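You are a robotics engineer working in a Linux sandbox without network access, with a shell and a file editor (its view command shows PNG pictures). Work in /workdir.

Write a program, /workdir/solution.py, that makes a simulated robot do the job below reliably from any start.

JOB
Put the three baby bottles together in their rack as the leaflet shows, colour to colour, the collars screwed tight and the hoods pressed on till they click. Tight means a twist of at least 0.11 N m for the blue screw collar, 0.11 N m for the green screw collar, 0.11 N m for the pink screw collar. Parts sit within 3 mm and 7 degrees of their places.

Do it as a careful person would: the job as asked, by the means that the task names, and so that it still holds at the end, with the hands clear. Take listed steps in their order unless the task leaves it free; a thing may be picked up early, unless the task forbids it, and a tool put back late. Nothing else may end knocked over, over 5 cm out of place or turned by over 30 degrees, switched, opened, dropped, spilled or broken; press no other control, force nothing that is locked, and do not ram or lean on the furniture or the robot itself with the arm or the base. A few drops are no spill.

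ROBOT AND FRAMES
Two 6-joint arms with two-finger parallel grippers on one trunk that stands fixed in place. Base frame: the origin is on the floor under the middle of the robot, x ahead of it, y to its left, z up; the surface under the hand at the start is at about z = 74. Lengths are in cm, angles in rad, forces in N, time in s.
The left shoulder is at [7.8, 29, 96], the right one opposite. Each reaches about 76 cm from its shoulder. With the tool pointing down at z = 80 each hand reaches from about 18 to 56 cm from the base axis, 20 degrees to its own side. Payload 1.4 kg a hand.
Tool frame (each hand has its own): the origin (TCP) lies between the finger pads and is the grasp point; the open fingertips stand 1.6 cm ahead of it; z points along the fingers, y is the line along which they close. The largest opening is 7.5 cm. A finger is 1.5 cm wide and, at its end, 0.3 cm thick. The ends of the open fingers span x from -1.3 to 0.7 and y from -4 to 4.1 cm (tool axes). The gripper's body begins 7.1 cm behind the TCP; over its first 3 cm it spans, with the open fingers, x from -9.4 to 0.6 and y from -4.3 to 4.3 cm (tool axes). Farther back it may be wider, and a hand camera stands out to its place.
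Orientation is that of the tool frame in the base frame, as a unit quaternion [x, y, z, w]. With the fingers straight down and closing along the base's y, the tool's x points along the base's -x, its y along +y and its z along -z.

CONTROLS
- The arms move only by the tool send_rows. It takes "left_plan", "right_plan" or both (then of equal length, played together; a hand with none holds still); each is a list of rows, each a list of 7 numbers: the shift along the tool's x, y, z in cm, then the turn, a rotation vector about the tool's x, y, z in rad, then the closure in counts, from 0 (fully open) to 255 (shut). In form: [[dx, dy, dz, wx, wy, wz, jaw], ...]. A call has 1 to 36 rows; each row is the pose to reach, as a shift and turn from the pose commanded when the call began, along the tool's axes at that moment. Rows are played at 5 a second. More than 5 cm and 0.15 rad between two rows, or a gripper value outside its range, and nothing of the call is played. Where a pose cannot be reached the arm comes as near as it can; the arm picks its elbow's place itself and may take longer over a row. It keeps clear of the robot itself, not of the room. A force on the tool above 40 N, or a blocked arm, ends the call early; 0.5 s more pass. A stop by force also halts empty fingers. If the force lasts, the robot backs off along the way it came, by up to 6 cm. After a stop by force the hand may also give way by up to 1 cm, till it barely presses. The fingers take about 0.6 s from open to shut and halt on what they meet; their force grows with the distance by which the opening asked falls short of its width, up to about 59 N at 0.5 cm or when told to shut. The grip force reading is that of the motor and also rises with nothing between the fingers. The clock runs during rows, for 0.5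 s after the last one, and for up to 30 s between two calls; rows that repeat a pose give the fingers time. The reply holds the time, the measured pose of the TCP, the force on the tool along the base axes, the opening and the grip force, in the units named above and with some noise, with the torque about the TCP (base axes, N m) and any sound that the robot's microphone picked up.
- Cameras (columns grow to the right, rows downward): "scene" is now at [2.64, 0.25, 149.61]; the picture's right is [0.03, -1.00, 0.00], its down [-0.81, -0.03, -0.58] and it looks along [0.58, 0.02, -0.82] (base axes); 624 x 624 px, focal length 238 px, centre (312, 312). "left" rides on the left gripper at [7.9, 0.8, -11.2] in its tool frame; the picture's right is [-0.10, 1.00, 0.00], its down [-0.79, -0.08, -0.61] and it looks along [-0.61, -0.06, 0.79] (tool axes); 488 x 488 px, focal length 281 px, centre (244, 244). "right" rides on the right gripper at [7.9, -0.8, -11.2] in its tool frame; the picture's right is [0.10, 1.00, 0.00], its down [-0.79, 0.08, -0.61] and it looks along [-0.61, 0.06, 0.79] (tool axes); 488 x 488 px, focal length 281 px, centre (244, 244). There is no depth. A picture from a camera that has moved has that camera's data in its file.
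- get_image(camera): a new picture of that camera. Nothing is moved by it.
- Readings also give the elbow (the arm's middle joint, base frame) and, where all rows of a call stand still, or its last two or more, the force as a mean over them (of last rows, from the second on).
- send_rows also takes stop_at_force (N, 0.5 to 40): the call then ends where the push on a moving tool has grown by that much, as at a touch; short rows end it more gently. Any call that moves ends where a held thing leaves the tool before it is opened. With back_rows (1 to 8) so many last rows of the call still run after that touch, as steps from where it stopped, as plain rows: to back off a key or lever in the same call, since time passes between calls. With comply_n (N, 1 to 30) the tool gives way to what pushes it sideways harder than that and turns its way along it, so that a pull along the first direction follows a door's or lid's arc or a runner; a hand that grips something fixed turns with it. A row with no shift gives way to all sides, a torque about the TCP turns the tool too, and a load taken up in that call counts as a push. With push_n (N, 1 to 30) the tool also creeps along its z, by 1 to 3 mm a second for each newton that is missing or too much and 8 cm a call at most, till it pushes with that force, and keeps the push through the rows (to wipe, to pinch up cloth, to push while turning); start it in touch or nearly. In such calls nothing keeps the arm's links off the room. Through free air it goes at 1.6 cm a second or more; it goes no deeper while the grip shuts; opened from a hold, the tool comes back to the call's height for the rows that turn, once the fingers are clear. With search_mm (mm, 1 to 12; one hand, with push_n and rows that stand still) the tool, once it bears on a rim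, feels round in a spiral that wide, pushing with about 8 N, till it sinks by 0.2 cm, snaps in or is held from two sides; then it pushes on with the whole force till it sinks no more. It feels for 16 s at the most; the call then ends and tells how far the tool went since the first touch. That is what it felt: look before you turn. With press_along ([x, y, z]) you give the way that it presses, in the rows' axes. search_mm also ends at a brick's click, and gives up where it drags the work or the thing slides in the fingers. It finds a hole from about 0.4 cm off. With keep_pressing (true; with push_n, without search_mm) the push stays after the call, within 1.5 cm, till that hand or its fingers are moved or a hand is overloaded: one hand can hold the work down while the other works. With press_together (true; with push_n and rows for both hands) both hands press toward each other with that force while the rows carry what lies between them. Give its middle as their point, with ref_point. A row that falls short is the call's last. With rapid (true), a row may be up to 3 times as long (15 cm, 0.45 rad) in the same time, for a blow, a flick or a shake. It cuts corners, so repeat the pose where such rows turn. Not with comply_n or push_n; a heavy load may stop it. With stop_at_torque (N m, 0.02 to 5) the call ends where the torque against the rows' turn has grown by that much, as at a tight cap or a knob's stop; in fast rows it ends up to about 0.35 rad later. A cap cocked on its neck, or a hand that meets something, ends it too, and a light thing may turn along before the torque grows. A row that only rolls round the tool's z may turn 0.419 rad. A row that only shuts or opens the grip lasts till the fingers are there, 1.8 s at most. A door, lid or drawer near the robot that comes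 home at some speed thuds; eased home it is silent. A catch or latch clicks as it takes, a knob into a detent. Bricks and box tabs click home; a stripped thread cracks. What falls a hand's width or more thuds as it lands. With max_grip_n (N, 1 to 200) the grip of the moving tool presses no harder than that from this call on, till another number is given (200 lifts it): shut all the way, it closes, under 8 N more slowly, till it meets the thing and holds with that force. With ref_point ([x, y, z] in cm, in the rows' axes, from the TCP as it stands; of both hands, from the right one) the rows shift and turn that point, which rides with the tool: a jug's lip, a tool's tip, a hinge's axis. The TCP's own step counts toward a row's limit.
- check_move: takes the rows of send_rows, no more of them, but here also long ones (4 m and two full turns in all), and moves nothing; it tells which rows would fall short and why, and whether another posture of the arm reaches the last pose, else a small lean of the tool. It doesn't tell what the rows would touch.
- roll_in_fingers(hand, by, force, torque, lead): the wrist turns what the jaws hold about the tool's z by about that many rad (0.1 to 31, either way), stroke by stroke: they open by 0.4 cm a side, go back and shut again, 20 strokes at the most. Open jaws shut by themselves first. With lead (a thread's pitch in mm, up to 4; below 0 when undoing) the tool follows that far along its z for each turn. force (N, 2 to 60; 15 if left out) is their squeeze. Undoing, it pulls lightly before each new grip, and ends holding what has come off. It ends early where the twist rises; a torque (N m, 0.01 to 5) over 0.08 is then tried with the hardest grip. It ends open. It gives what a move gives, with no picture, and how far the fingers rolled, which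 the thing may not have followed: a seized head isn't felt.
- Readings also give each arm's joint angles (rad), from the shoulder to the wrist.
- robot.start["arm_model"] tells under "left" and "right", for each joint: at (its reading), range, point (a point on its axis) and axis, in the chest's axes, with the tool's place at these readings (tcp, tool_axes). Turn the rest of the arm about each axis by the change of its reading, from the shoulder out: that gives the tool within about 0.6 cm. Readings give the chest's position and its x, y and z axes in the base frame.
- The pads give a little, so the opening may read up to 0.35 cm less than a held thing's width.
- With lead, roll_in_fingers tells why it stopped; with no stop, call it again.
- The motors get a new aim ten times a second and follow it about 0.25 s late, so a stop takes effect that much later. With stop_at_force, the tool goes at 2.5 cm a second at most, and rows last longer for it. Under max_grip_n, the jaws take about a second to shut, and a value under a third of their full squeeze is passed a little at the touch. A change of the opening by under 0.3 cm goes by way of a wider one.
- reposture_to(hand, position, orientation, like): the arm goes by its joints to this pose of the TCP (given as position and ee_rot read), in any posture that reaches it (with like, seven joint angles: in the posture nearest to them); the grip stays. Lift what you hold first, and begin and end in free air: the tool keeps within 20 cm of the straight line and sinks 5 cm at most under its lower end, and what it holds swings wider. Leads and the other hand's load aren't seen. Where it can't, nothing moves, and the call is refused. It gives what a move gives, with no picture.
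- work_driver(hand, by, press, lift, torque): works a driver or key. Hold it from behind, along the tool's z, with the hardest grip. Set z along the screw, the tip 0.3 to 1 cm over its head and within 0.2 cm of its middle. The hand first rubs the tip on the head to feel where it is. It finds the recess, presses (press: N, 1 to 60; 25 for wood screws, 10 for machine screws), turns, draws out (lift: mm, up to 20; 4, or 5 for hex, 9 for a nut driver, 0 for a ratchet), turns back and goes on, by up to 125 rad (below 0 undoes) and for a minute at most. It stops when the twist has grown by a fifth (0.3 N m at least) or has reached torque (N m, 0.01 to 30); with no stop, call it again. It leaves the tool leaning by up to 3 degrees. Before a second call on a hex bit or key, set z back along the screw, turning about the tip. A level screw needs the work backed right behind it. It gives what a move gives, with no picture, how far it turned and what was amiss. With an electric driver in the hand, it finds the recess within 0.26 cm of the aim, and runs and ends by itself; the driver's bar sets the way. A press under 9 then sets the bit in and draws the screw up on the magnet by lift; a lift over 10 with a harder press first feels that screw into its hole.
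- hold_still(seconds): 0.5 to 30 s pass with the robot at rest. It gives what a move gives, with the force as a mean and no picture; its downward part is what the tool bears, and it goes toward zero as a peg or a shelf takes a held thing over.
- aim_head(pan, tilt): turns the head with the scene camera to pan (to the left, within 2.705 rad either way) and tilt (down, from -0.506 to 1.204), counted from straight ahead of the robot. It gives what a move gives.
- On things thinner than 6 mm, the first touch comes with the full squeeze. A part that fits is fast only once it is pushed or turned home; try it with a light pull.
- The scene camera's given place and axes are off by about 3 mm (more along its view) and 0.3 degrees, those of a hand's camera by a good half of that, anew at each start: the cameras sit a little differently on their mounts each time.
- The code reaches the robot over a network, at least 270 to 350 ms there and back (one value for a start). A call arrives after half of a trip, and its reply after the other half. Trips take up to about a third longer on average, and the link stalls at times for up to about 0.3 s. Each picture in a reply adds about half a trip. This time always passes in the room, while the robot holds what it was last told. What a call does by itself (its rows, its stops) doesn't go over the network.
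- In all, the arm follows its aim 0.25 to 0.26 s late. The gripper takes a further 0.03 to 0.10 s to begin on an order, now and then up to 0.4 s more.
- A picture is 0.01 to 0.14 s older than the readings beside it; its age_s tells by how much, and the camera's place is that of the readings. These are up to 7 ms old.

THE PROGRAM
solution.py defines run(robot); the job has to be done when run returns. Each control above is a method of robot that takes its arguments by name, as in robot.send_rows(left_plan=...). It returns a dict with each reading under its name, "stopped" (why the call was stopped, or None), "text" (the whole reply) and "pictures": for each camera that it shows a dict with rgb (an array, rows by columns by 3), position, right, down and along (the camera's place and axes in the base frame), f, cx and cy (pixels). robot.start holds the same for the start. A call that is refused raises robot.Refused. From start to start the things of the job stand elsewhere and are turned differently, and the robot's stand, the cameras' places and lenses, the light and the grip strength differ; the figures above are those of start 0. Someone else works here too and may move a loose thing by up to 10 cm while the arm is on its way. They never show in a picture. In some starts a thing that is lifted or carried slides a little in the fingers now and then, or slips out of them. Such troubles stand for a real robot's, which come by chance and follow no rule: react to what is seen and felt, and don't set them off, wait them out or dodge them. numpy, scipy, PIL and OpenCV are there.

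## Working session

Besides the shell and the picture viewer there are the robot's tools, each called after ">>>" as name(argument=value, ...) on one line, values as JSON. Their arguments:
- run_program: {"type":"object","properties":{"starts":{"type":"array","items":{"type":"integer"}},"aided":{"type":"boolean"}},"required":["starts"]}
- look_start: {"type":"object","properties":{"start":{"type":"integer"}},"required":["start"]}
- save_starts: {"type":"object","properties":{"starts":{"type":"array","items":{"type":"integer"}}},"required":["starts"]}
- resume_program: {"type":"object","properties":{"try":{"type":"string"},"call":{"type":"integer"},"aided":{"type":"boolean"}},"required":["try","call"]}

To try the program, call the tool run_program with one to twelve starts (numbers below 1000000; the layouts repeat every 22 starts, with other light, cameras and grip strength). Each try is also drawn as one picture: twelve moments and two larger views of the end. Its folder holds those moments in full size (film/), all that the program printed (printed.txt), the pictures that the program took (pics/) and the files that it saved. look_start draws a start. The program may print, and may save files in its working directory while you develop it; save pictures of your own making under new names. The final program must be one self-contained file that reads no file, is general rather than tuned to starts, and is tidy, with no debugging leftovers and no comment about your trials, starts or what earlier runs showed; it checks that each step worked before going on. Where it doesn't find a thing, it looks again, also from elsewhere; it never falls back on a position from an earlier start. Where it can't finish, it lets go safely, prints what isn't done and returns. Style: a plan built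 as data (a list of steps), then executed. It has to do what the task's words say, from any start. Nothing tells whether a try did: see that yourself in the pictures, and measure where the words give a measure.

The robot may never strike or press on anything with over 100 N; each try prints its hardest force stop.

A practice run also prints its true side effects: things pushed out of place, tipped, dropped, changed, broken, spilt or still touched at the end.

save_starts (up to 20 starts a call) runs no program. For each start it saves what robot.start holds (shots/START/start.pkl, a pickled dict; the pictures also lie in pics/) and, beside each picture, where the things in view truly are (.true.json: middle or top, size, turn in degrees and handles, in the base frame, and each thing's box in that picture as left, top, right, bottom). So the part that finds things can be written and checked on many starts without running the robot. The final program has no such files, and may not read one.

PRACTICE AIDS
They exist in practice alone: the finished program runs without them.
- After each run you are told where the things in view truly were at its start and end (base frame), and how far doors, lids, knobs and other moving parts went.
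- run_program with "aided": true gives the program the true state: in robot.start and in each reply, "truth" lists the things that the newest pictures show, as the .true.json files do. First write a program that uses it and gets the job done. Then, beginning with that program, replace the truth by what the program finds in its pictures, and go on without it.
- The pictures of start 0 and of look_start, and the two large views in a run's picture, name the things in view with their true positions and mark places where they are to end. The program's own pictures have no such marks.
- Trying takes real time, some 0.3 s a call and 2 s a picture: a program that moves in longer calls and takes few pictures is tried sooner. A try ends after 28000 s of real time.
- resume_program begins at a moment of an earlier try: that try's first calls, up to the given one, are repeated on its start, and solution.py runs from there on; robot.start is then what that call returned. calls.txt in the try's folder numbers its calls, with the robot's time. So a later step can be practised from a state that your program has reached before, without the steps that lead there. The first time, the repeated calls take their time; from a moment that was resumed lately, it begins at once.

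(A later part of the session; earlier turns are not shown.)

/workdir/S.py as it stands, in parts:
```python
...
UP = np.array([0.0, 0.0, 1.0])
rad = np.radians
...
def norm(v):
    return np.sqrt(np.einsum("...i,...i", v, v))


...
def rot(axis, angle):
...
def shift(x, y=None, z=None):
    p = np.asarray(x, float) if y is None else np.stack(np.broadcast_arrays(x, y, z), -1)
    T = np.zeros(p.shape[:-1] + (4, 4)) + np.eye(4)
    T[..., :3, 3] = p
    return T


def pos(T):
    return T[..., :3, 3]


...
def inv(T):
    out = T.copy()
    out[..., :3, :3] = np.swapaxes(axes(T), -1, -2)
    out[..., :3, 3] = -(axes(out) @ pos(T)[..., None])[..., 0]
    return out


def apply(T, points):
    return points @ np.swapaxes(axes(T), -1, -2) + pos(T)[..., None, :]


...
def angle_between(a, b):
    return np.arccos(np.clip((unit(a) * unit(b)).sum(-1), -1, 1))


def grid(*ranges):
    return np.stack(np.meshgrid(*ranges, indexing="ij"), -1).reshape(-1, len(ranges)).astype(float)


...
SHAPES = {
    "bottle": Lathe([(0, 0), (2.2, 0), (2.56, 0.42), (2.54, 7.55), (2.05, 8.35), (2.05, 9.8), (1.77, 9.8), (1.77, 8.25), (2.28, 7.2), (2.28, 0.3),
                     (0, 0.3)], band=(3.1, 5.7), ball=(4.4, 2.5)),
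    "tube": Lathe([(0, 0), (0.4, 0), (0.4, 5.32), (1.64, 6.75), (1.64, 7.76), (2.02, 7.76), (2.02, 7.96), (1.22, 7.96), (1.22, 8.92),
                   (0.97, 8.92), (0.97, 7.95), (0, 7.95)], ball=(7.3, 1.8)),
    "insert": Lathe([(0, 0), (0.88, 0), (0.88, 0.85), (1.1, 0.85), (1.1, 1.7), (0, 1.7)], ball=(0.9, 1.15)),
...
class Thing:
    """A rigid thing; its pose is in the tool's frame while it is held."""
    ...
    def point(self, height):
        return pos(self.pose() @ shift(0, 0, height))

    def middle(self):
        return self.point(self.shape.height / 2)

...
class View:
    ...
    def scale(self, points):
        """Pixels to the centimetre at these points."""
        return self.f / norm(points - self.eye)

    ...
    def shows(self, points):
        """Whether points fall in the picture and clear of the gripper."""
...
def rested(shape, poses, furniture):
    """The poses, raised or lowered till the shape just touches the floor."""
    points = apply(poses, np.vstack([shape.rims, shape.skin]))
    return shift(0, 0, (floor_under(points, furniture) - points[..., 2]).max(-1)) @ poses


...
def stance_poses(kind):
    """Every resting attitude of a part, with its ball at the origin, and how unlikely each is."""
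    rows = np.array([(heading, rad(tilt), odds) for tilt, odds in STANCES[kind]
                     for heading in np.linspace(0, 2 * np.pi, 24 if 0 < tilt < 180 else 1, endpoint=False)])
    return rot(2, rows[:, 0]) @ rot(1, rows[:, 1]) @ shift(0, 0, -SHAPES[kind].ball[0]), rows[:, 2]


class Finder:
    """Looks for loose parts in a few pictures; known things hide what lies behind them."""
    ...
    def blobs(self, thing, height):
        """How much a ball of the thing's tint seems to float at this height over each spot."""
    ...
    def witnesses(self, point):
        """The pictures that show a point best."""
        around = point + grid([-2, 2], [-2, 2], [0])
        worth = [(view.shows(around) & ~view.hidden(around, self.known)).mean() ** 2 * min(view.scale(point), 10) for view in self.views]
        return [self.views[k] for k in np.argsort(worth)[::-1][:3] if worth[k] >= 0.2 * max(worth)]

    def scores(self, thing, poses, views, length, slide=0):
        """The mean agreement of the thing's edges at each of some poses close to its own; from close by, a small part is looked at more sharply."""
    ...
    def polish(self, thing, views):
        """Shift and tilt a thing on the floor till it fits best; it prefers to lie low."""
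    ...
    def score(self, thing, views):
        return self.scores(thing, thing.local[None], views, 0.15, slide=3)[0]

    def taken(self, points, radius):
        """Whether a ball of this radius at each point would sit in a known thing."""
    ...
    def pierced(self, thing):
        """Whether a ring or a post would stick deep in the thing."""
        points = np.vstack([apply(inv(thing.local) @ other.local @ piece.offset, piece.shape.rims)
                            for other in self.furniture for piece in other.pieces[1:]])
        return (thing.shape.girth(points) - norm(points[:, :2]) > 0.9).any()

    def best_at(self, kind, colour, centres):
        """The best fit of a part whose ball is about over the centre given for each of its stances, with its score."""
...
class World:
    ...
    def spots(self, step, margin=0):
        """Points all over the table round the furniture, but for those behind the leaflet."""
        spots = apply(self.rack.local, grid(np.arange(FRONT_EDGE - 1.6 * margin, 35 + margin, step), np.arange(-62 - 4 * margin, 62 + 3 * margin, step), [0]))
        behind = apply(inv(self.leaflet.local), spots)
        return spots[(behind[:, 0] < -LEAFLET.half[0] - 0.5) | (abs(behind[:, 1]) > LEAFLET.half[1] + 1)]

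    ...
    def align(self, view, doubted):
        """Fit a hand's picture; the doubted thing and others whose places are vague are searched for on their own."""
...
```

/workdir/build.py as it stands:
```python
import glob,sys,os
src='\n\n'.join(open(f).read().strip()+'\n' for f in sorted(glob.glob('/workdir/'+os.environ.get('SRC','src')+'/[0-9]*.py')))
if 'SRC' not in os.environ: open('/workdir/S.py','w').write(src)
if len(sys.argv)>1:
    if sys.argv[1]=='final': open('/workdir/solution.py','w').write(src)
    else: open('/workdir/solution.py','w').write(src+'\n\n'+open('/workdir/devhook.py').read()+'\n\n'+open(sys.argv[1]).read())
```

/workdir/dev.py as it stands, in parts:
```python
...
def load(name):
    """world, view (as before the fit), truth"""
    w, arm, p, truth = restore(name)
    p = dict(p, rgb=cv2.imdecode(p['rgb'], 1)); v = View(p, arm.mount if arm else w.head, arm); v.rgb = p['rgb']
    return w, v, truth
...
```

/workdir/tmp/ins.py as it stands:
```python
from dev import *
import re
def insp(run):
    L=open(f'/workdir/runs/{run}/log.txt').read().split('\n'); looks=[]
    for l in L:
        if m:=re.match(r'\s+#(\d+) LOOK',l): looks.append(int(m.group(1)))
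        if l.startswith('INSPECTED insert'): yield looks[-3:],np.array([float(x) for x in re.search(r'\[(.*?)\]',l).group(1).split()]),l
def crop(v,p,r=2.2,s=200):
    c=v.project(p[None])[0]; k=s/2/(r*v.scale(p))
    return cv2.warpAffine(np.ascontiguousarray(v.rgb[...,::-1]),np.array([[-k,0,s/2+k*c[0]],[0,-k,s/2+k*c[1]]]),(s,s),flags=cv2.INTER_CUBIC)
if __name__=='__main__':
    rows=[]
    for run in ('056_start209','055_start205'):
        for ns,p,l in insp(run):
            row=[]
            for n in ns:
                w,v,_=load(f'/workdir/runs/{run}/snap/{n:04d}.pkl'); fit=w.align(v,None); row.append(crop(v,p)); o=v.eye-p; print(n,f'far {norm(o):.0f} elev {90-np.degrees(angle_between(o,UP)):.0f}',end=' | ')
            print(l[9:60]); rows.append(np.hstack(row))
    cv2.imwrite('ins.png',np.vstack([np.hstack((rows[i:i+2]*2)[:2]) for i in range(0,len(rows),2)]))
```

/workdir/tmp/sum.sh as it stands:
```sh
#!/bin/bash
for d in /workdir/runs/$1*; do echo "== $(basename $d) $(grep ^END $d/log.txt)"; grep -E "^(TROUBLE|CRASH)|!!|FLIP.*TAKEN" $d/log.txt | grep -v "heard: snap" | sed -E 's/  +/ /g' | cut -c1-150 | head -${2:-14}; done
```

>>> run_program(starts=[226,227,231,238,221,222,223,225,228,232])

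```text
start 226: the program ran to its end; ended at 1363 s after 731 calls; force stops 0; side effects: none; picture: runs/058_start226/film.png
truly, at the start (base frame, cm): blue baby bottle middle [28.9, -0.3, 78.9], turned 140.0 degrees; vent tube middle [21.6, 25.0, 75.7], turned 132.0 degrees; vent insert middle [21.2, 35.5, 74.9], turned 146.0 degrees; bottle teat middle [42.8, -33.1, 77.1], turned 59.0 degrees; green baby bottle middle [49.8, 24.7, 79.7], turned 145.0 degrees; vent tube middle [26.1, 42.1, 75.7], turned -172.0 degrees; vent insert middle [34.8, 24.3, 75.7], turned -77.0 degrees; bottle teat middle [42.9, -40.6, 77.1], turned 152.0 degrees; pink baby bottle middle [32.1, 35.4, 79.7], turned 86.0 degrees; vent tube middle [35.4, 9.7, 75.3], turned -13.0 degrees; bottle teat middle [50.9, -8.0, 76.3], turned 89.0 degrees; blue screw collar middle [68.7, -42.2, 75.3], turned -5.0 degrees; blue teat hood middle [57.5, -32.4, 76.4], turned -46.0 degrees; green screw collar middle [30.9, -31.8, 76.1], turned 23.0 degrees; green teat hood middle [52.1, -48.0, 76.4], turned -87.0 degrees; pink screw collar middle [31.2, -10.5, 75.3], turned 105.0 degrees
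truly, at the end (base frame, cm): blue baby bottle middle [41.2, 7.0, 79.7], turned -42.0 degrees; vent tube middle [41.3, -2.1, 81.3], turned 53.0 degrees; green baby bottle middle [41.2, -2.2, 79.7], turned -101.0 degrees; pink baby bottle middle [41.2, -11.5, 79.7], turned 142.0 degrees; vent tube middle [41.1, -11.4, 81.3], turned -174.0 degrees; blue screw collar middle [41.2, 7.0, 84.8], turned -170.0 degrees; blue teat hood middle [41.2, 7.0, 87.8], turned 5.0 degrees; green screw collar middle [41.2, -2.2, 84.8], turned -135.0 degrees; green teat hood middle [41.2, -2.2, 87.8], turned -23.0 degrees; pink screw collar middle [41.2, -11.5, 84.8], turned -178.0 degrees; pink teat hood middle [41.2, -11.5, 87.8], turned 29.0 degrees; teat board middle [38.4, -32.7, 74.4], turned -90.0 degrees; bottle board middle [38.4, 28.3, 76.4], turned -90.0 degrees

start 227: the program ran to its end; ended at 1564 s after 865 calls; force stops 0; side effects: none; picture: runs/058_start227/film.png
truly, at the start (base frame, cm): blue baby bottle middle [46.8, 35.3, 79.7], turned -40.0 degrees; vent tube middle [59.4, 14.8, 75.7], turned 12.0 degrees; vent insert middle [31.5, -1.2, 74.9], turned -134.0 degrees; bottle teat middle [38.2, -5.5, 76.3], turned -87.0 degrees; green baby bottle middle [71.6, 36.4, 76.5], turned -85.0 degrees; vent tube middle [34.0, 22.7, 75.7], turned 139.0 degrees; vent insert middle [62.3, 44.6, 74.9], turned 82.0 degrees; pink baby bottle middle [52.4, 18.0, 79.7], turned 157.0 degrees; vent tube middle [37.3, 3.5, 75.3], turned 165.0 degrees; vent insert middle [43.9, 16.3, 75.7], turned -34.0 degrees; bottle teat middle [36.8, -12.7, 76.3], turned -11.0 degrees; blue screw collar middle [45.4, -45.8, 75.9], turned 6.0 degrees; blue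 teat hood middle [54.0, -24.8, 77.2], turned 153.0 degrees; green screw collar middle [78.7, -45.1, 75.3], turned -97.0 degrees; green teat hood middle [38.6, -30.2, 77.2], turned 151.0 degrees; pink screw collar middle [34.5, -19.7, 75.8], turned -51.0 degrees
truly, at the end (base frame, cm): blue baby bottle middle [51.8, 7.2, 79.7], turned -27.0 degrees; vent tube middle [51.6, -11.2, 81.3], turned -128.0 degrees; bottle teat middle [51.9, 7.2, 87.1], turned -28.0 degrees; green baby bottle middle [51.5, -2.1, 79.7], turned 73.0 degrees; vent tube middle [51.9, 7.2, 81.3], turned 93.0 degrees; bottle teat middle [51.6, -2.0, 87.1], turned -80.0 degrees; pink baby bottle middle [51.5, -11.2, 79.7], turned -66.0 degrees; vent tube middle [51.5, -2.0, 81.3], turned -120.0 degrees; blue screw collar middle [51.8, 7.2, 84.8], turned -171.0 degrees; blue teat hood middle [51.8, 7.2, 87.8], turned -158.0 degrees; green screw collar middle [51.5, -2.1, 84.8], turned 152.0 degrees; green teat hood middle [51.5, -2.1, 87.8], turned -179.0 degrees; pink screw collar middle [51.5, -11.2, 84.8], turned 30.0 degrees; pink teat hood middle [51.5, -11.2, 87.8], turned 119.0 degrees

start 231: the program ran to its end; ended at 1411 s after 750 calls; force stops 0; side effects: none; picture: runs/058_start231/film.png
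truly, at the start (base frame, cm): blue baby bottle middle [67.0, 19.2, 76.5], turned -93.0 degrees; vent tube middle [58.9, 34.5, 75.3], turned -88.0 degrees; vent insert middle [50.6, 27.8, 75.7], turned 120.0 degrees; bottle teat middle [36.5, -44.1, 77.1], turned -137.0 degrees; green baby bottle middle [58.1, -3.4, 78.9], turned -114.0 degrees; vent tube middle [32.4, -11.1, 75.3], turned 105.0 degrees; vent insert middle [28.9, 35.1, 74.9], turned 169.0 degrees; bottle teat middle [45.8, -59.3, 76.3], turned -92.0 degrees; pink baby bottle middle [50.8, 10.5, 79.7], turned 100.0 degrees; vent tube middle [33.8, 22.2, 76.1], turned -126.0 degrees; bottle teat middle [45.6, -48.0, 77.1], turned 104.0 degrees; blue screw collar middle [35.9, -33.1, 76.1], turned -1.0 degrees; blue teat hood middle [34.7, -19.7, 76.4], turned -169.0 degrees; green screw collar middle [54.8, -63.5, 75.3], turned 33.0 degrees; green teat hood middle [37.2, -58.6, 76.4], turned 106.0 degrees; pink screw collar middle [59.6, -45.6, 75.9], turned 56.0 degrees
truly, at the end (base frame, cm): blue baby bottle middle [46.2, -2.9, 79.7], turned -22.0 degrees; vent tube middle [46.2, -2.9, 81.3], turned 146.0 degrees; vent insert middle [46.3, -12.3, 85.8], turned -143.0 degrees; bottle teat middle [46.1, -21.5, 87.1], turned 36.0 degrees; green baby bottle middle [46.2, -12.3, 79.7], turned 25.0 degrees; vent tube middle [46.1, -21.5, 81.3], turned -140.0 degrees; vent insert middle [46.1, -21.5, 85.8], turned 164.0 degrees; bottle teat middle [46.2, -2.9, 87.1], turned 118.0 degrees; pink baby bottle middle [46.1, -21.5, 79.7], turned -158.0 degrees; vent tube middle [46.2, -12.3, 81.3], turned 167.0 degrees; bottle teat middle [46.2, -12.3, 87.1], turned -71.0 degrees; blue screw collar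 middle [46.2, -2.9, 84.8], turned -179.0 degrees; blue teat hood middle [46.2, -2.9, 87.8], turned -146.0 degrees; green screw collar middle [46.2, -12.3, 84.8], turned -129.0 degrees; green teat hood middle [46.2, -12.3, 87.8], turned 176.0 degrees; pink screw collar middle [46.1, -21.5, 84.8], turned -158.0 degrees

start 238: the program ran to its end; ended at 1488 s after 804 calls; force stops 0; side effects: none; picture: runs/058_start238/film.png
truly, at the start (base frame, cm): blue baby bottle middle [46.1, 29.8, 79.7], turned -45.0 degrees; vent tube middle [35.2, 37.2, 76.1], turned 170.0 degrees; vent insert middle [37.9, -6.5, 74.9], turned -165.0 degrees; bottle teat middle [50.0, -50.1, 76.3], turned -82.0 degrees; green baby bottle middle [58.7, 28.8, 79.7], turned -1.0 degrees; vent tube middle [37.1, 21.5, 75.7], turned 20.0 degrees; vent insert middle [38.1, 3.0, 74.9], turned 180.0 degrees; bottle teat middle [55.8, -17.7, 77.1], turned -67.0 degrees; pink baby bottle middle [53.7, 57.5, 78.9], turned 4.0 degrees; vent tube middle [52.9, 20.2, 76.1], turned -173.0 degrees; vent insert middle [32.9, 5.1, 74.9], turned 16.0 degrees; bottle teat middle [35.5, -42.1, 76.7], turned -81.0 degrees; blue screw collar middle [48.4, -25.8, 76.1], turned 16.0 degrees; blue teat hood middle [50.2, -37.8, 77.2], turned -146.0 degrees; green screw collar middle [32.2, -27.7, 75.9], turned 156.0 degrees; green teat hood middle [80.8, -20.8, 76.4], turned 12.0 degrees
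truly, at the end (base frame, cm): blue baby bottle middle [51.5, 12.0, 79.7], turned 70.0 degrees; vent tube middle [51.5, 3.0, 81.3], turned -138.0 degrees; bottle teat middle [51.5, 3.0, 87.1], turned 152.0 degrees; green baby bottle middle [51.6, 2.9, 79.7], turned 160.0 degrees; vent tube middle [51.4, 11.9, 81.3], turned -138.0 degrees; bottle teat middle [51.5, 11.9, 87.1], turned 104.0 degrees; pink baby bottle middle [51.4, -6.3, 79.7], turned -13.0 degrees; vent tube middle [51.4, -6.3, 81.3], turned 103.0 degrees; bottle teat middle [51.4, -6.3, 87.1], turned 37.0 degrees; blue screw collar middle [51.5, 12.0, 84.8], turned 173.0 degrees; blue teat hood middle [51.5, 12.0, 87.8], turned -97.0 degrees; green screw collar middle [51.6, 2.9, 84.8], turned -18.0 degrees; green teat hood middle [51.6, 2.9, 87.8], turned 49.0 degrees; pink screw collar middle [51.4, -6.3, 84.8], turned -166.0 degrees; pink teat hood middle [51.4, -6.3, 87.8], turned 119.0 degrees
seat collar (green): the green collar does not go into its seat

start 221: the program ran to its end; ended at 1403 s after 760 calls; force stops 0; side effects: none; picture: runs/058_start221/film.png
truly, at the start (base frame, cm): blue baby bottle middle [35.0, 38.1, 78.9], turned -171.0 degrees; vent tube middle [64.2, 31.0, 75.3], turned 21.0 degrees; vent insert middle [62.9, 18.3, 75.7], turned -136.0 degrees; bottle teat middle [32.9, -11.6, 76.3], turned 18.0 degrees; vent tube middle [38.0, -4.5, 75.3], turned 52.0 degrees; vent insert middle [59.7, 0.2, 74.9], turned 106.0 degrees; bottle teat middle [73.2, -36.3, 76.3], turned 74.0 degrees; pink baby bottle middle [37.7, 6.6, 79.7], turned 5.0 degrees; vent tube middle [45.9, 31.3, 75.7], turned 135.0 degrees; vent insert middle [61.3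, -14.9, 74.9], turned 49.0 degrees; bottle teat middle [33.9, -21.6, 76.3], turned 132.0 degrees; blue screw collar middle [52.7, -34.5, 76.1], turned 53.0 degrees; blue teat hood middle [41.2, -50.3, 77.2], turned -79.0 degrees; green screw collar middle [41.4, -19.5, 75.3], turned -5.0 degrees; green teat hood middle [61.5, -52.0, 77.2], turned 135.0 degrees; pink screw collar middle [52.5, -62.1, 75.3], turned 163.0 degrees
truly, at the end (base frame, cm): blue baby bottle middle [51.4, -2.9, 79.7], turned -43.0 degrees; vent tube middle [51.3, -2.8, 81.3], turned -91.0 degrees; vent insert middle [51.2, -2.9, 85.8], turned 1.0 degrees; green baby bottle middle [51.4, -12.0, 79.7], turned -112.0 degrees; vent tube middle [51.4, -12.0, 81.3], turned -135.0 degrees; vent insert middle [51.5, -12.1, 85.8], turned -109.0 degrees; bottle teat middle [51.4, -21.2, 87.1], turned -146.0 degrees; pink baby bottle middle [51.3, -21.2, 79.7], turned 116.0 degrees; vent tube middle [51.4, -21.2, 81.3], turned -166.0 degrees; vent insert middle [51.5, -21.2, 85.8], turned 138.0 degrees; blue screw collar middle [51.4, -2.9, 84.8], turned -109.0 degrees; blue teat hood middle [51.4, -2.9, 87.8], turned -18.0 degrees; green screw collar middle [51.4, -12.0, 84.8], turned 92.0 degrees; green teat hood middle [51.4, -12.0, 87.8], turned 177.0 degrees; pink screw collar middle [51.3, -21.2, 84.8], turned -20.0 degrees; pink teat hood middle [51.3, -21.2, 87.8], turned -91.0 degrees

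start 222: the program ran to its end; ended at 1534 s after 831 calls; force stops 0; side effects: none; picture: runs/058_start222/film.png
truly, at the start (base frame, cm): blue baby bottle middle [33.4, 28.1, 79.7], turned -83.0 degrees; vent tube middle [40.3, 9.0, 75.3], turned -8.0 degrees; vent insert middle [38.2, -8.8, 74.9], turned 93.0 degrees; bottle teat middle [32.9, -1.2, 76.3], turned -36.0 degrees; green baby bottle middle [44.1, 22.9, 79.7], turned 26.0 degrees; vent tube middle [35.6, 37.3, 75.9], turned -81.0 degrees; vent insert middle [59.7, 48.9, 74.9], turned 148.0 degrees; bottle teat middle [36.8, -15.4, 76.3], turned 115.0 degrees; pink baby bottle middle [55.3, 36.5, 79.7], turned -159.0 degrees; vent tube middle [60.2, 27.5, 76.1], turned 23.0 degrees; vent insert middle [50.6, 20.3, 75.7], turned -75.0 degrees; bottle teat middle [74.4, -44.9, 76.3], turned -144.0 degrees; blue screw collar middle [49.5, -31.6, 76.1], turned 52.0 degrees; blue teat hood middle [47.7, -22.7, 77.2], turned -73.0 degrees; green screw collar middle [42.1, -30.2, 76.1], turned 2.0 degrees; pink screw collar middle [39.5, -43.8, 76.1], turned -165.0 degrees
truly, at the end (base frame, cm): blue baby bottle middle [51.5, 7.2, 79.7], turned 42.0 degrees; vent tube middle [51.3, -11.4, 81.3], turned -155.0 degrees; bottle teat middle [51.5, 7.1, 87.1], turned 135.0 degrees; green baby bottle middle [51.4, -2.0, 79.7], turned -154.0 degrees; vent tube middle [51.4, -2.0, 81.3], turned -47.0 degrees; bottle teat middle [51.4, -2.0, 87.1], turned -46.0 degrees; pink baby bottle middle [51.3, -11.3, 79.7], turned -78.0 degrees; vent tube middle [51.5, 7.2, 81.3], turned 171.0 degrees; blue screw collar middle [51.5, 7.2, 84.8], turned -112.0 degrees; blue teat hood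 middle [51.5, 7.2, 87.8], turned -61.0 degrees; green screw collar middle [51.4, -2.0, 84.8], turned -126.0 degrees; green teat hood middle [51.4, -2.0, 87.8], turned 135.0 degrees; pink screw collar middle [51.3, -11.3, 84.8], turned 30.0 degrees; pink teat hood middle [51.3, -11.3, 87.8], turned 157.0 degrees

start 223: the program ran to its end; ended at 1344 s after 726 calls; force stops 0; side effects: none; picture: runs/058_start223/film.png
truly, at the start (base frame, cm): blue baby bottle middle [57.0, 6.1, 78.9], turned 0.0 degrees; vent tube middle [35.0, 28.7, 76.1], turned -42.0 degrees; vent insert middle [37.6, -1.0, 74.9], turned 62.0 degrees; bottle teat middle [30.2, -7.4, 76.3], turned 20.0 degrees; green baby bottle middle [44.9, 41.3, 78.9], turned 50.0 degrees; vent tube middle [37.2, 15.1, 76.1], turned 12.0 degrees; vent insert middle [52.9, 11.6, 75.7], turned 168.0 degrees; bottle teat middle [27.0, -30.8, 76.8], turned 144.0 degrees; pink baby bottle middle [29.2, 12.0, 79.7], turned 164.0 degrees; vent tube middle [43.5, 31.3, 76.1], turned 134.0 degrees; vent insert middle [38.0, 43.4, 74.9], turned 99.0 degrees; bottle teat middle [50.6, -39.3, 77.1], turned 133.0 degrees; blue screw collar middle [60.6, -41.9, 75.7], turned 72.0 degrees; blue teat hood middle [51.9, -47.4, 77.2], turned 27.0 degrees; green screw collar middle [37.2, -36.2, 76.1], turned -65.0 degrees; green teat hood middle [56.6, -19.1, 76.4], turned -52.0 degrees
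truly, at the end (base frame, cm): blue baby bottle middle [46.3, 2.0, 79.7], turned 135.0 degrees; vent tube middle [46.3, 2.0, 81.3], turned -72.0 degrees; green baby bottle middle [46.1, -7.3, 79.7], turned 129.0 degrees; vent tube middle [46.1, -7.3, 81.3], turned -155.0 degrees; pink baby bottle middle [46.1, -16.5, 79.7], turned -85.0 degrees; vent tube middle [46.1, -16.5, 81.3], turned 171.0 degrees; blue screw collar middle [46.3, 2.0, 84.8], turned -103.0 degrees; blue teat hood middle [46.3, 2.0, 87.8], turned 89.0 degrees; green screw collar middle [46.1, -7.3, 84.8], turned 111.0 degrees; green teat hood middle [46.1, -7.3, 87.8], turned -29.0 degrees; pink screw collar middle [46.1, -16.5, 84.8], turned -90.0 degrees; pink teat hood middle [46.1, -16.5, 87.8], turned -64.0 degrees; teat board middle [43.4, -37.7, 74.4], turned -90.0 degrees; bottle board middle [43.4, 23.3, 76.4], turned -90.0 degrees
seat insert (blue): the insert is not where it was

start 225: the program ran to its end; ended at 1890 s after 1004 calls; force stops 0; side effects: none; picture: runs/058_start225/film.png
truly, at the start (base frame, cm): blue baby bottle middle [78.3, 26.2, 78.9], turned 21.0 degrees; vent tube middle [65.5, 38.1, 75.3], turned -4.0 degrees; vent insert middle [43.2, -5.2, 74.9], turned -65.0 degrees; bottle teat middle [32.7, -51.8, 76.7], turned -96.0 degrees; green baby bottle middle [59.9, 45.5, 78.9], turned 74.0 degrees; vent tube middle [38.4, 9.7, 75.7], turned -52.0 degrees; vent insert middle [31.2, 16.6, 74.9], turned -35.0 degrees; bottle teat middle [45.0, -27.3, 77.1], turned 150.0 degrees; pink baby bottle middle [47.5, 49.3, 78.9], turned 110.0 degrees; vent tube middle [55.1, 11.5, 75.7], turned 127.0 degrees; vent insert middle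 [44.3, 14.3, 75.7], turned -45.0 degrees; bottle teat middle [31.5, -37.1, 76.8], turned 69.0 degrees; blue screw collar middle [46.5, -36.4, 76.1], turned 21.0 degrees; blue teat hood middle [53.0, -51.8, 76.8], turned -105.0 degrees; green screw collar middle [57.6, -39.3, 76.1], turned 176.0 degrees; green teat hood middle [74.4, -54.0, 76.4], turned -105.0 degrees
truly, at the end (base frame, cm): blue baby bottle middle [51.6, 2.0, 79.7], turned -98.0 degrees; vent tube middle [65.5, 38.1, 75.3], turned -4.0 degrees; green baby bottle middle [51.5, -7.1, 79.7], turned -177.0 degrees; vent tube middle [51.5, 1.9, 81.3], turned -76.0 degrees; pink baby bottle middle [51.5, -16.5, 79.7], turned 55.0 degrees; vent tube middle [51.5, -7.1, 81.3], turned -101.0 degrees; vent insert middle [44.3, 14.3, 75.7], turned -45.0 degrees; bottle teat middle [31.5, -37.1, 76.8], turned 69.0 degrees; blue screw collar middle [51.6, 2.0, 84.8], turned -84.0 degrees; blue teat hood middle [51.6, 2.0, 87.8], turned 5.0 degrees; green screw collar middle [51.5, -7.1, 84.8], turned 16.0 degrees; green teat hood middle [51.5, -7.1, 87.8], turned -27.0 degrees; pink screw collar middle [40.5, -48.4, 76.1], turned 156.0 degrees; pink teat hood middle [65.2, -45.0, 76.9], turned -83.0 degrees
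seat tube (pink): no tube was found for the pink bottle
seat tube (pink): no tube was found for the pink bottle
seat tube (pink): no tube was found for the pink bottle
seat tube (pink): no tube was found for the pink bottle
seat tube (pink): no tube was found for the pink bottle
seat tube (pink): no tube was found for the pink bottle
seat hood (blue): the blue hood does not go into its seat
not done: seat tube (pink)
not done: seat insert (pink)
not done: seat teat (pink)
not done: seat collar (pink)
not done: screw collar (pink)
not done: seat hood (pink)
not done: press hood (pink)

start 228: the program ran to its end; ended at 1445 s after 801 calls; force stops 0; side effects: none; picture: runs/058_start228/film.png
truly, at the start (base frame, cm): blue baby bottle middle [41.1, 51.2, 79.7], turned 47.0 degrees; vent tube middle [63.3, 38.2, 75.7], turned -26.0 degrees; vent insert middle [35.6, 17.9, 74.9], turned -32.0 degrees; bottle teat middle [39.5, 10.9, 76.3], turned 167.0 degrees; green baby bottle middle [61.8, 21.9, 78.9], turned 100.0 degrees; vent tube middle [30.4, 35.9, 75.3], turned 1.0 degrees; vent insert middle [66.4, 47.7, 74.9], turned -168.0 degrees; bottle teat middle [42.5, -28.7, 77.1], turned 44.0 degrees; pink baby bottle middle [47.9, 31.8, 79.7], turned -77.0 degrees; vent tube middle [40.1, 31.9, 76.1], turned -81.0 degrees; vent insert middle [42.2, 21.0, 74.9], turned 97.0 degrees; bottle teat middle [51.4, -22.4, 77.1], turned 172.0 degrees; blue screw collar middle [48.6, -49.8, 75.3], turned 0.0 degrees; blue teat hood middle [46.6, -40.6, 76.4], turned -141.0 degrees; green screw collar middle [31.9, -18.2, 75.8], turned 62.0 degrees; green teat hood middle [40.5, -8.8, 76.9], turned -2.0 degrees
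truly, at the end (base frame, cm): blue baby bottle middle [51.5, 17.2, 79.7], turned -18.0 degrees; vent tube middle [51.5, 8.0, 81.3], turned -68.0 degrees; green baby bottle middle [51.5, 8.0, 79.7], turned -121.0 degrees; vent tube middle [51.4, -1.2, 81.3], turned -28.0 degrees; pink baby bottle middle [51.5, -1.2, 79.7], turned 93.0 degrees; vent tube middle [51.6, 17.2, 81.3], turned 1.0 degrees; blue screw collar middle [51.5, 17.2, 84.8], turned 40.0 degrees; blue teat hood middle [51.5, 17.2, 87.8], turned -84.0 degrees; green screw collar middle [51.5, 8.0, 84.8], turned -133.0 degrees; green teat hood middle [51.5, 8.0, 87.8], turned 43.0 degrees; pink screw collar middle [51.5, -1.2, 84.8], turned 11.0 degrees; pink teat hood middle [51.5, -1.2, 87.8], turned 45.0 degrees

start 232: the program ran to its end; ended at 1330 s after 749 calls; force stops 0; side effects: none; picture: runs/058_start232/film.png
truly, at the start (base frame, cm): blue baby bottle middle [71.4, 20.9, 76.5], turned -92.0 degrees; vent tube middle [42.4, -8.1, 75.3], turned 176.0 degrees; vent insert middle [33.5, -2.1, 74.9], turned -10.0 degrees; bottle teat middle [58.8, -72.3, 76.3], turned -121.0 degrees; vent tube middle [44.6, 7.9, 76.1], turned -48.0 degrees; vent insert middle [37.6, -9.8, 74.9], turned -7.0 degrees; bottle teat middle [34.9, -39.6, 77.1], turned 77.0 degrees; pink baby bottle middle [47.5, 39.7, 78.9], turned -179.0 degrees; vent tube middle [68.3, 9.7, 75.3], turned -172.0 degrees; vent insert middle [39.4, -26.6, 74.9], turned -99.0 degrees; bottle teat middle [32.8, -58.4, 76.8], turned 77.0 degrees; blue screw collar middle [58.5, -42.9, 76.1], turned -85.0 degrees; blue teat hood middle [57.0, -55.2, 77.2], turned 169.0 degrees; green screw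 collar middle [40.9, -50.5, 76.1], turned -73.0 degrees; green teat hood middle [64.2, -64.2, 76.4], turned 58.0 degrees; pink screw collar middle [48.7, -54.5, 76.1], turned 176.0 degrees
truly, at the end (base frame, cm): blue baby bottle middle [51.4, -7.8, 79.7], turned 116.0 degrees; vent tube middle [51.2, -17.0, 81.3], turned -117.0 degrees; bottle teat middle [51.3, -26.3, 87.1], turned 62.0 degrees; green baby bottle middle [51.3, -17.0, 79.7], turned -151.0 degrees; vent tube middle [51.4, -7.7, 81.3], turned -158.0 degrees; pink baby bottle middle [51.3, -26.3, 79.7], turned -107.0 degrees; vent tube middle [51.2, -26.3, 81.3], turned -129.0 degrees; blue screw collar middle [51.4, -7.8, 84.8], turned 92.0 degrees; blue teat hood middle [51.4, -7.8, 87.8], turned -141.0 degrees; green screw collar middle [51.3, -17.0, 84.8], turned 106.0 degrees; green teat hood middle [51.3, -17.0, 87.8], turned 96.0 degrees; pink screw collar middle [51.3, -26.3, 84.8], turned 1.0 degrees; pink teat hood middle [51.3, -26.3, 87.8], turned 110.0 degrees
```

```bash
cd /workdir && bash tmp/sum.sh 058 8
```

```text
== 058_start221 END t=1402.5 cpu=108 MB 265
== 058_start222 END t=1533.8 cpu=118 MB 342
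== 058_start223 END t=1343.5 cpu=88 MB 268
TROUBLE seat insert blue the insert is not where it was
== 058_start225 END t=1889.7 cpu=222 MB 381
TROUBLE seat tube pink no tube was found for the pink bottle
TROUBLE seat tube pink no tube was found for the pink bottle
TROUBLE seat tube pink no tube was found for the pink bottle
TROUBLE seat tube pink no tube was found for the pink bottle
TROUBLE seat tube pink no tube was found for the pink bottle
TROUBLE seat tube pink no tube was found for the pink bottle
TROUBLE seat hood blue the blue hood does not go into its seat
== 058_start226 END t=1362.5 cpu=106 MB 263
== 058_start227 END t=1563.4 cpu=114 MB 316
== 058_start228 END t=1444.7 cpu=93 MB 256
== 058_start231 END t=1411.2 cpu=92 MB 269
== 058_start232 END t=1330.3 cpu=88 MB 269
== 058_start238 END t=1487.7 cpu=90 MB 313
TROUBLE seat collar green the green collar does not go into its seat
```

```bash
cd /workdir && grep -nE "^(FOUND|STEP seat tube|TROUBLE)" runs/058_start225/log.txt | cut -c1-420 | head -24; grep -n "tube" runs/058_start225/log.txt | grep -v FOUND | head -10 | cut -c1-200
```

```text
52:FOUND blue collar[ 47 -36]t0 green collar[ 58 -39]t0 pink collar[ 41 -48]t1 blue hood[ 54 -52]t6 green hood[ 75 -54]t0 pink hood[ 66 -45]t2 insert[31 17]t0 insert[44 -5]t0 insert[45 15]t74 blue bottle[79 27]t0 green bottle[60 46]t0 pink bottle[48 50]t0 teat[ 46 -27]t2 teat[ 32 -37]t13 teat[ 33 -52]t4 tube[56 12]t73 tube[39 10]t84 MISSING {('tube', None): 1}
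160:STEP seat tube blue #133 t=258.7 cpu=51
191:STEP seat tube green #159 t=303.1 cpu=53
225:STEP seat tube pink #185 t=343.8 cpu=56
276:FOUND blue collar[ 47 -36]t0 green collar[ 58 -39]t0 pink collar[ 41 -48]t1 blue hood[ 54 -52]t6 green hood[ 75 -54]t0 pink hood[ 66 -45]t1 insert[31 17]t0 insert[44 -5]t0 insert[45 15]t74 teat[ 46 -27]t0 teat[ 32 -37]t13 teat[ 33 -52]t5 MISSING {('tube', None): 1}
277:TROUBLE seat tube pink no tube was found for the pink bottle
281:STEP seat tube pink #237 t=449.2 cpu=75
330:FOUND blue collar[ 47 -36]t0 green collar[ 58 -39]t0 pink collar[ 41 -48]t1 blue hood[ 54 -52]t6 green hood[ 75 -54]t0 pink hood[ 66 -45]t1 insert[31 17]t0 insert[44 -5]t0 insert[45 15]t74 teat[ 46 -27]t0 teat[ 32 -37]t13 teat[ 33 -52]t5 MISSING {('tube', None): 1}
331:TROUBLE seat tube pink no tube was found for the pink bottle
335:STEP seat tube pink #288 t=551.5 cpu=94
384:FOUND blue collar[ 47 -36]t0 green collar[ 58 -39]t0 pink collar[ 41 -49]t1 blue hood[ 54 -52]t6 green hood[ 75 -54]t0 pink hood[ 66 -45]t1 insert[31 17]t0 insert[44 -5]t0 insert[45 15]t74 teat[ 46 -27]t0 teat[ 32 -37]t13 teat[ 33 -52]t5 MISSING {('tube', None): 1}
385:TROUBLE seat tube pink no tube was found for the pink bottle
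389:STEP seat tube pink #339 t=653.5 cpu=113
438:FOUND blue collar[ 47 -36]t0 green collar[ 58 -39]t0 pink collar[ 41 -49]t1 blue hood[ 54 -52]t6 green hood[ 75 -54]t0 pink hood[ 66 -45]t2 insert[31 17]t0 insert[44 -5]t0 insert[45 15]t74 teat[ 46 -27]t0 teat[ 32 -37]t13 teat[ 33 -52]t5 MISSING {('tube', None): 1}
439:TROUBLE seat tube pink no tube was found for the pink bottle
443:STEP seat tube pink #390 t=755.7 cpu=132
492:FOUND blue collar[ 47 -36]t0 green collar[ 58 -39]t0 pink collar[ 41 -49]t1 blue hood[ 54 -52]t7 green hood[ 75 -54]t0 pink hood[ 66 -45]t2 insert[31 17]t0 insert[44 -5]t0 insert[45 15]t74 teat[ 46 -27]t0 teat[ 32 -37]t13 teat[ 33 -52]t5 MISSING {('tube', None): 1}
493:TROUBLE seat tube pink no tube was found for the pink bottle
497:STEP seat tube pink #441 t=858.5 cpu=151
546:FOUND blue collar[ 47 -36]t0 green collar[ 58 -39]t0 pink collar[ 41 -49]t1 blue hood[ 54 -52]t7 green hood[ 75 -54]t0 pink hood[ 66 -45]t2 insert[31 17]t0 insert[44 -5]t0 insert[45 15]t74 teat[ 46 -27]t0 teat[ 32 -37]t13 teat[ 33 -52]t5 MISSING {('tube', None): 1}
547:TROUBLE seat tube pink no tube was found for the pink bottle
1065:TROUBLE seat hood blue the blue hood does not go into its seat
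53:STEP secure tube None #55 t=122.5 cpu=43
160:STEP seat tube blue #133 t=258.7 cpu=51
161:PICK tube [38.75  9.92 75.71] t84 left lean 72 w4.02 d0 final True fall 0.90 rest [51.77  2.3  76.8 ] t0
163:  #136 LOOK q=0.92 n=401 l dp [0.27 0.11 0.18] dw [-0.  -0.1  0.4] tube:[ 0.08 -0.06 -0.03]/1d s0.99n141 
165:  #138 LOOK q=0.97 n=380 l dp [-0.11  0.11 -0.05] dw [ 0.2 -0.2  0.2] tube:[-0. -0.  0.]/0d s0.96n182 
171:  #144 LOOK q=0.90 n=400 l dp [0.   0.1  0.06] dw [-0.1 -0.1  0.2] tube:[ 0.01 -0.28  0.05]/2d s0.92n197 
172:SET_IN tube [39.17  9.59 79.98] t84 left lean 74 w3.85 d0 final True fall 1.00 rest [51.78  2.3  76.8 ] t0
174:  #146 LOOK q=0.74 n=441 l dp [-0.27  0.07  0.21] dw [-0.1  0.1 -0.4] tube:[-0.02 -0.01  0.03]/0d s0.94n198 
176:  #148 LOOK q=0.77 n=374 l dp [-0.05 -0.   -0.12] dw [ 0.2 -0.  -0.1] tube:[-0.01 -0.01  0.01]/0d s0.93n195 
178:  #150 LOOK q=0.85 n=432 l dp [0.01 0.12 0.12] dw [ 0.2 -0.1 -0.2] tube:[-0.   -0.    0.01]/0d s0.94n147 
```

```bash
cd /workdir && python3 build.py && cd tmp && cat > m1.py <<'EOF'
from dev import *
from ins import crop
run='058_start225'
ns=sorted(int(os.path.basename(f)[:4]) for f in glob.glob(f'/workdir/runs/{run}/snap/*.pkl') if 185<int(os.path.basename(f)[:4])<237)
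p=np.array([65.8,38.3,75.3]); ims=[]
for n in ns:
    w,v,_=load(f'/workdir/runs/{run}/snap/{n:04d}.pkl')
    if v.arm: w.align(v,None)
    if v.shows(p[None])[0]:
        print(n,v.scale(p),v.eye); ims.append(crop(v,p,8,300))
while len(ims)%4: ims.append(ims[0]*0)
cv2.imwrite('m1.png',np.vstack([np.hstack(ims[i:i+4]) for i in range(0,len(ims),4)]))
print(pos(w.leaflet.local),pos(w.rack.local), apply(inv(w.leaflet.local),p[None]), norm(w.spots(.6)[:,:2]-[69,38]).min())
EOF
python3 m1.py | head -20
```

```text
188 2.9672240648745882 [  2.33  -0.05 149.56]
194 5.417938705393771 [ 28.43  34.55 111.02]
196 7.981438265108897 [ 44.87  33.24 103.12]
198 6.4942259424779545 [ 37.82  22.4  104.17]
200 4.373525259637126 [14.32  4.45 93.36]
215 2.9670719189350736 [  2.32  -0.05 149.56]
221 8.979082392909048 [44.91 48.73 96.1 ]
223 8.105836470156138 [47.12 14.64 92.37]
[77.27 -9.74 87.32] [51.78 -6.96 74.  ] [[-20.6   44.79  12.38]] 0.17945130077732607
```

View /workdir/tmp/m1.png

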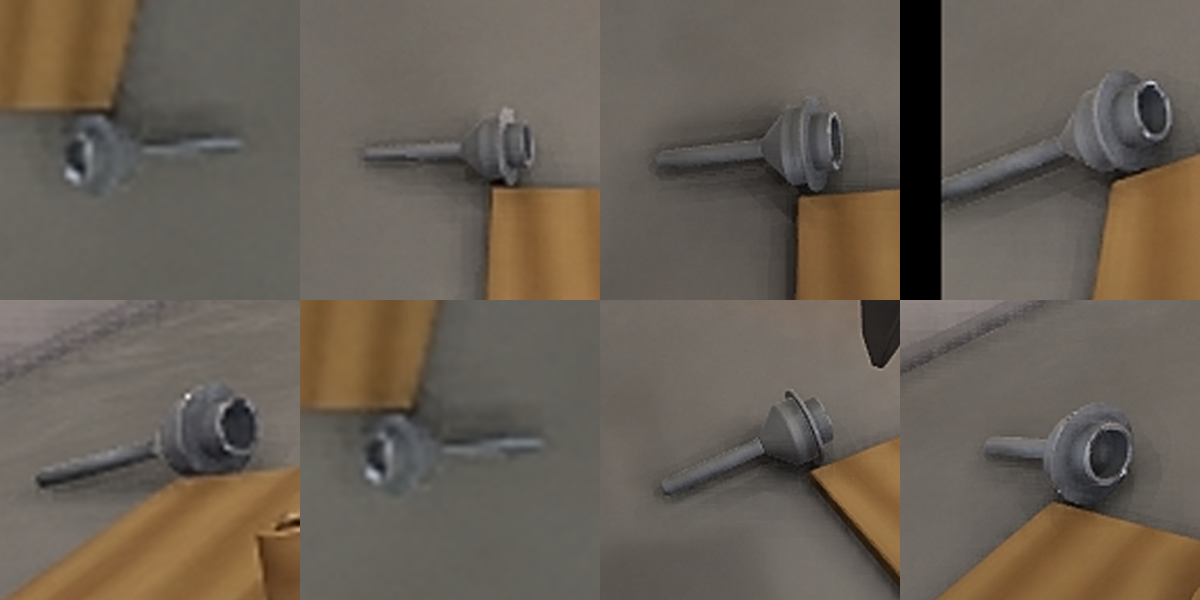

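```bash
cd /workdir/tmp && cat > m2.py <<'EOF'
from dev import *
run='058_start225'
def views_of(a,b):
    ns=sorted(int(os.path.basename(f)[:4]) for f in glob.glob(f'/workdir/runs/{run}/snap/*.pkl') if a<int(os.path.basename(f)[:4])<b)
    vs=[]
    for n in ns:
        w,v,_=load(f'/workdir/runs/{run}/snap/{n:04d}.pkl')
        if v.arm: w.align(v,None)
        vs.append(v)
    return w,vs
if __name__=='__main__':
  for a,b in ((185,214),(185,237)):
    w,vs=views_of(a,b)
    F=Finder(vs,w.furniture,w.things,w.spots(.6))
    probe=Thing('tube',np.eye(4)); ball=np.array([62.9,38.5,76])
    for h in (2.0,):
        m=F.blobs(probe,h)*~F.taken(F.spots+h*UP,1.8); near=norm((F.spots-ball)[:,:2])<2
        print('blob near',m[near].max(),F.spots[near][m[near].argmax()],'max',m.max())
        mm=m.copy(); r=[]
        for k in range(30):
            i=mm.argmax(); r.append((round(float(mm[i]),3),F.spots[i][:2].round().astype(int).tolist())); mm[norm((F.spots-F.spots[i])[:,:2])<2.5]=0
        print(r[:14])
    c=F.spots[near][m[near].argmax()]
    s,t=F.best_at('tube',None,np.tile(c,(25,1))); print(s,t.middle(),t.point(7.3),[round(F.score(t,[v]),2) for v in F.witnesses(c)],F.taken(t.point(7.3),1.8),F.pierced(t))
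EOF
python3 m2.py | cut -c1-600; sed -n 120,199p ../src/30_view.py
```

```text
blob near 0.2181134783646404 [62.84 37.3  74.  ] max 0.3780266783356934
[(0.378, [31, -67]), (0.372, [31, 20]), (0.355, [31, 14]), (0.344, [65, 32]), (0.315, [65, 29]), (0.284, [31, 11]), (0.281, [65, 24]), (0.272, [47, -67]), (0.265, [48, -52]), (0.261, [31, 23]), (0.259, [53, 7]), (0.229, [47, -1]), (0.219, [31, -40]), (0.218, [63, 37])]
0.2648684088101573 [59.32 37.03 75.49] [62.08 37.53 75.92] [np.float64(0.22), np.float64(0.27), np.float64(0.24)] False False
blob near 0.19846928000877065 [62.84 37.3  74.  ] max 0.3349294384217757
[(0.335, [31, -67]), (0.333, [31, 20]), (0.331, [65, 32]), (0.327, [31, 14]), (0.307, [65, 29]), (0.274, [31, 11]), (0.269, [65, 24]), (0.269, [31, 23]), (0.268, [53, 7]), (0.258, [47, -67]), (0.252, [48, -52]), (0.244, [30, 26]), (0.241, [47, -1]), (0.211, [47, 7])]
0.21280936925564836 [59.6  37.24 75.32] [62.35 37.7  75.89] [np.float64(0.15), np.float64(0.23), np.float64(0.22)] False False
    def shows(self, points):
        """Whether points fall in the picture and clear of the gripper."""
        pixels = self.project(points)
        inside = ((pixels > 3) & (pixels < self.size - 4)).all(-1) & ((points - self.eye) @ self.pose[:3, 2] > 2)
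        column, row = np.moveaxis(np.clip(pixels + 0.5, 0, self.size - 1).astype(int), -1, 0)
        cover = self.cover[row, column]
        if self.arm:
            between = abs((points - pos(self.tool)) @ self.tool[:3, 1]) < self.width / 2 + 0.3 * (self.held is not None)
            cover = np.where((cover == 1) & between, 0, cover)
        return inside & (cover == 0)

    def normals(self, points, tangents):
        pixels = self.project(points)
        return pixels, unit(self.project(points + 0.01 * tangents) - pixels)[..., ::-1] * [1, -1]

    def find_edges(self, pixels, normals, tints, reach):
        """Distance along each normal to the likeliest edge in the picture, and that edge's strength."""
        steps = np.arange(-reach - 2.5, reach + 2.6, 0.5)
        line, side = pixels[:, None] + normals[:, None] * steps[:, None], normals[:, None, ::-1] * [-1, 1]
        tones = sum(self.sample(self.tones, line + k * side) for k in (-1, 0, 1)) / 3
        unlike = norm(tones[..., 1:] - tints[:, None])
        sense = np.tanh((unlike[:, 8:] - unlike[:, :-8]) / 0.06) * tints.any(1)[:, None]
        slope = norm(tones[:, 2:] - tones[:, :-2]) + 1e-6
        left, inner, right = slope[:, 2:-4], slope[:, 3:-3], slope[:, 4:-2]
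        score = ((inner >= left) & (inner > right)) * np.sqrt(np.minimum(inner, 0.2)) * np.exp(-0.5 * (steps[4:-4] / (0.8 * reach)) ** 2) * (1 + 0.5 * sense)
        best, each = score.argmax(1) + 3, np.arange(len(score))
        # Tones are logarithms, which pulls an edge toward its dark side; its place is taken from plain brightness.
        before, top, after = ((np.log(slope) + tones[:, 1:-1, 0])[each, best + k] for k in (-2, 0, 2))
        offset = np.clip(0.5 * (after - before) / np.maximum(2 * top - before - after, 0.15), -0.8, 0.8)
        return steps[best + 1] + offset, slope[each, best] * (score.max(1) > 0)

    def blurred(self, blur):
        """The direction of the edges round each pixel, as a doubled angle, and the colour there; both in steps of QUANTUM."""
        if blur not in self.blurs:
            dx, dy = (cv2.Sobel(self.tones, -1, k, 1 - k) / 8 for k in (1, 0))
            xx, xy, yy = (np.einsum("...i,...i", a, b) for a, b in ((dx, dx), (dx, dy), (dy, dy)))
            field = np.dstack([xx - yy, 2 * xy]) / (xx + yy + 0.03 ** 2)[..., None]
            stride, colours = 2 if blur > 2 else 1, np.dstack([self.tones[..., 1:], self.glare])
            self.blurs[blur] = [np.round(cv2.GaussianBlur(image, (0, 0), width)[::stride, ::stride] / QUANTUM).astype("i2")
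                                for image, width in ((field, blur), (colours, 0.5 * blur))]
        return self.blurs[blur]

    def agreement(self, pixels, normals, tints, blur):
        """How well edges lie on the picture's edges, with their own tint on the inner side."""
        field, colours = self.blurred(blur)
        found = QUANTUM * self.sample(field, pixels)
        nx, ny = normals[..., 0], normals[..., 1]
        aligned = (nx * nx - ny * ny) * found[..., 0] + 2 * nx * ny * found[..., 1]
        outside, inside = (unlikeness(QUANTUM * self.sample(colours, pixels + way * (0.5 + blur) * normals), tints) for way in (1, -1))
        tinted = np.maximum(np.tanh((outside - inside) / 0.06), -1.0 * (norm(tints) > 0.2)) * likeness(inside, tints)
        return np.where(tints.any(-1), 0.6 * (aligned + tinted), aligned) * ((pixels > 0) & (pixels < self.size)).all(-1)

    def hidden(self, points, things):
        hidden, sight = np.zeros(len(points), bool), unit(points - self.eye)
        for thing in things:
            pose = thing.pose()
            for piece in thing.pieces:
                if isinstance(piece.shape, Lathe):
                    out = axes(pose) @ (pos(piece.offset) + piece.shape.middle) + pos(pose) - self.eye
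                    near = (sight @ out) ** 2 > out @ out - piece.shape.reach ** 2
                    if near.any():
                        back = inv(pose @ piece.offset)
                        hidden[near] |= piece.shape.hides(apply(back, points[near]), apply(back, self.eye[None])[0])
        return hidden

    def outline(self, thing, others=(), spacing=4.0):
        """Points and tangents, in the thing's own frame, and tints of the edges that this picture should show."""
        pose, found = thing.pose(), [np.zeros((0, 8))]
        for piece in thing.pieces:
            shape, eye = piece.shape, apply(inv(pose @ piece.offset), self.eye[None])[0]
            far = norm(eye - shape.middle)
            if far < shape.reach or angle_between((shape.middle - eye) @ axes(pose).T, self.pose[:3, 2]) < 0.9 + shape.reach / far:
                points, tangents, sorts = shape.edges(eye, spacing * far / self.f)
                found.append(np.hstack([points + pos(piece.offset), tangents, piece.tints[sorts]]))
        found = np.vstack(found)
        found = found[self.shows(apply(pose, found[:, :3]))]
        found = found[~self.hidden(apply(pose, found[:, :3]), [other for other in others if other is not thing or len(thing.pieces) > 1])]
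        cells = np.round(self.project(apply(pose, found[:, :3])) / (0.6 * spacing)) @ [1, 1000]
        found = found[np.sort(np.unique(cells, return_index=True)[1])]
        return found[:, :3], found[:, 3:6], found[:, 6:]
```

```bash
cd /workdir/tmp && cat > m3.py <<'EOF'
from m2 import *
w,vs=views_of(185,237)
F=Finder(vs,w.furniture,w.things,w.spots(.6))
for b in w.furniture: print(b.kind,pos(b.local),apply(b.local,np.array([[15,12.25,0.]])))
c=np.array([63.,38.4,74]); views=F.witnesses(c+2*UP); print([vs.index(v) for v in views])
t=Thing('tube',rested(SHAPES['tube'],shift(c)@rot(2,rad(176))@rot(1,rad(78.5))@shift(0,0,-7.3),w.furniture))
print(t.middle(),F.score(t,views)); print(F.polish(t,views),t.middle(),t.point(7.3),np.degrees(angle_between(t.local[:3,2],UP)),[round(F.score(t,[v]),2) for v in vs if v.shows(c[None])[0]])
for c in (np.array([62.84,37.3,74]),np.array([63.,38.4,74])):
  r=[]
  for att,odds in zip(*stance_poses('tube')):
    thing=Thing('tube',rested(SHAPES['tube'],shift(c)@att,w.furniture)); poses=shift(grid(*[np.arange(-2,3)*.2*1.8]*2,[0]))@thing.local
    r.append(F.scores(thing,poses,views,.35).max()-odds)
  print(np.array(r))
probe=Thing('tube',np.eye(4)); m=F.blobs(probe,2.0)
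xs=np.unique(F.spots[:,0].round(0))
near=norm((F.spots-c)[:,:2])<2.2
for p,v in sorted(zip(map(tuple,F.spots[near].round(1)),m[near]),key=lambda a:-a[1])[:12]: print(np.array(p),round(v,3))
EOF
python3 m3.py | cut -c1-400
```

```text
rack [51.78 -6.96 74.  ] [[66.71  5.38 74.  ]]
board [48.72 23.66 74.  ] [[63.63 36.02 73.99]]
board [ 49.08 -37.7   74.  ] [[ 64.   -25.35  74.  ]]
[16, 17, 4]
[65.78 38.21 75.32] 0.0822149531977255
0.09509317813074031 [65.73 38.01 75.4 ] [62.93 38.04 75.89] 80.06776087486043 [np.float64(0.17), np.float64(0.18), np.float64(0.14), np.float64(0.17), np.float64(0.21), np.float64(0.06), np.float64(0.17), np.float64(-0.03), np.float64(0.13), np.float64(0.09)]
[0.14 0.13 0.09 0.05 0.   0.05 0.11 0.18 0.13 0.09 0.1  0.09 0.05 0.04 0.06 0.09 0.13 0.12 0.12 0.09 0.05 0.06 0.06 0.07 0.03]
[0.13 0.2  0.11 0.06 0.01 0.03 0.07 0.16 0.13 0.09 0.1  0.09 0.07 0.06 0.08 0.1  0.15 0.11 0.11 0.09 0.07 0.08 0.09 0.1  0.02]
[62.8 37.3 74. ] 0.198
[62.2 37.3 74. ] 0.197
[62.2 36.7 74. ] 0.194
[62.8 37.9 74. ] 0.173
[61.6 37.9 74. ] 0.168
[61.6 37.3 74. ] 0.166
[62.2 37.9 74. ] 0.161
[61.6 36.7 74. ] 0.161
[62.8 36.7 74. ] 0.158
[61.  37.9 74. ] 0.15
[62.2 38.5 74. ] 0.116
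[63.4 37.3 74. ] 0.113
```

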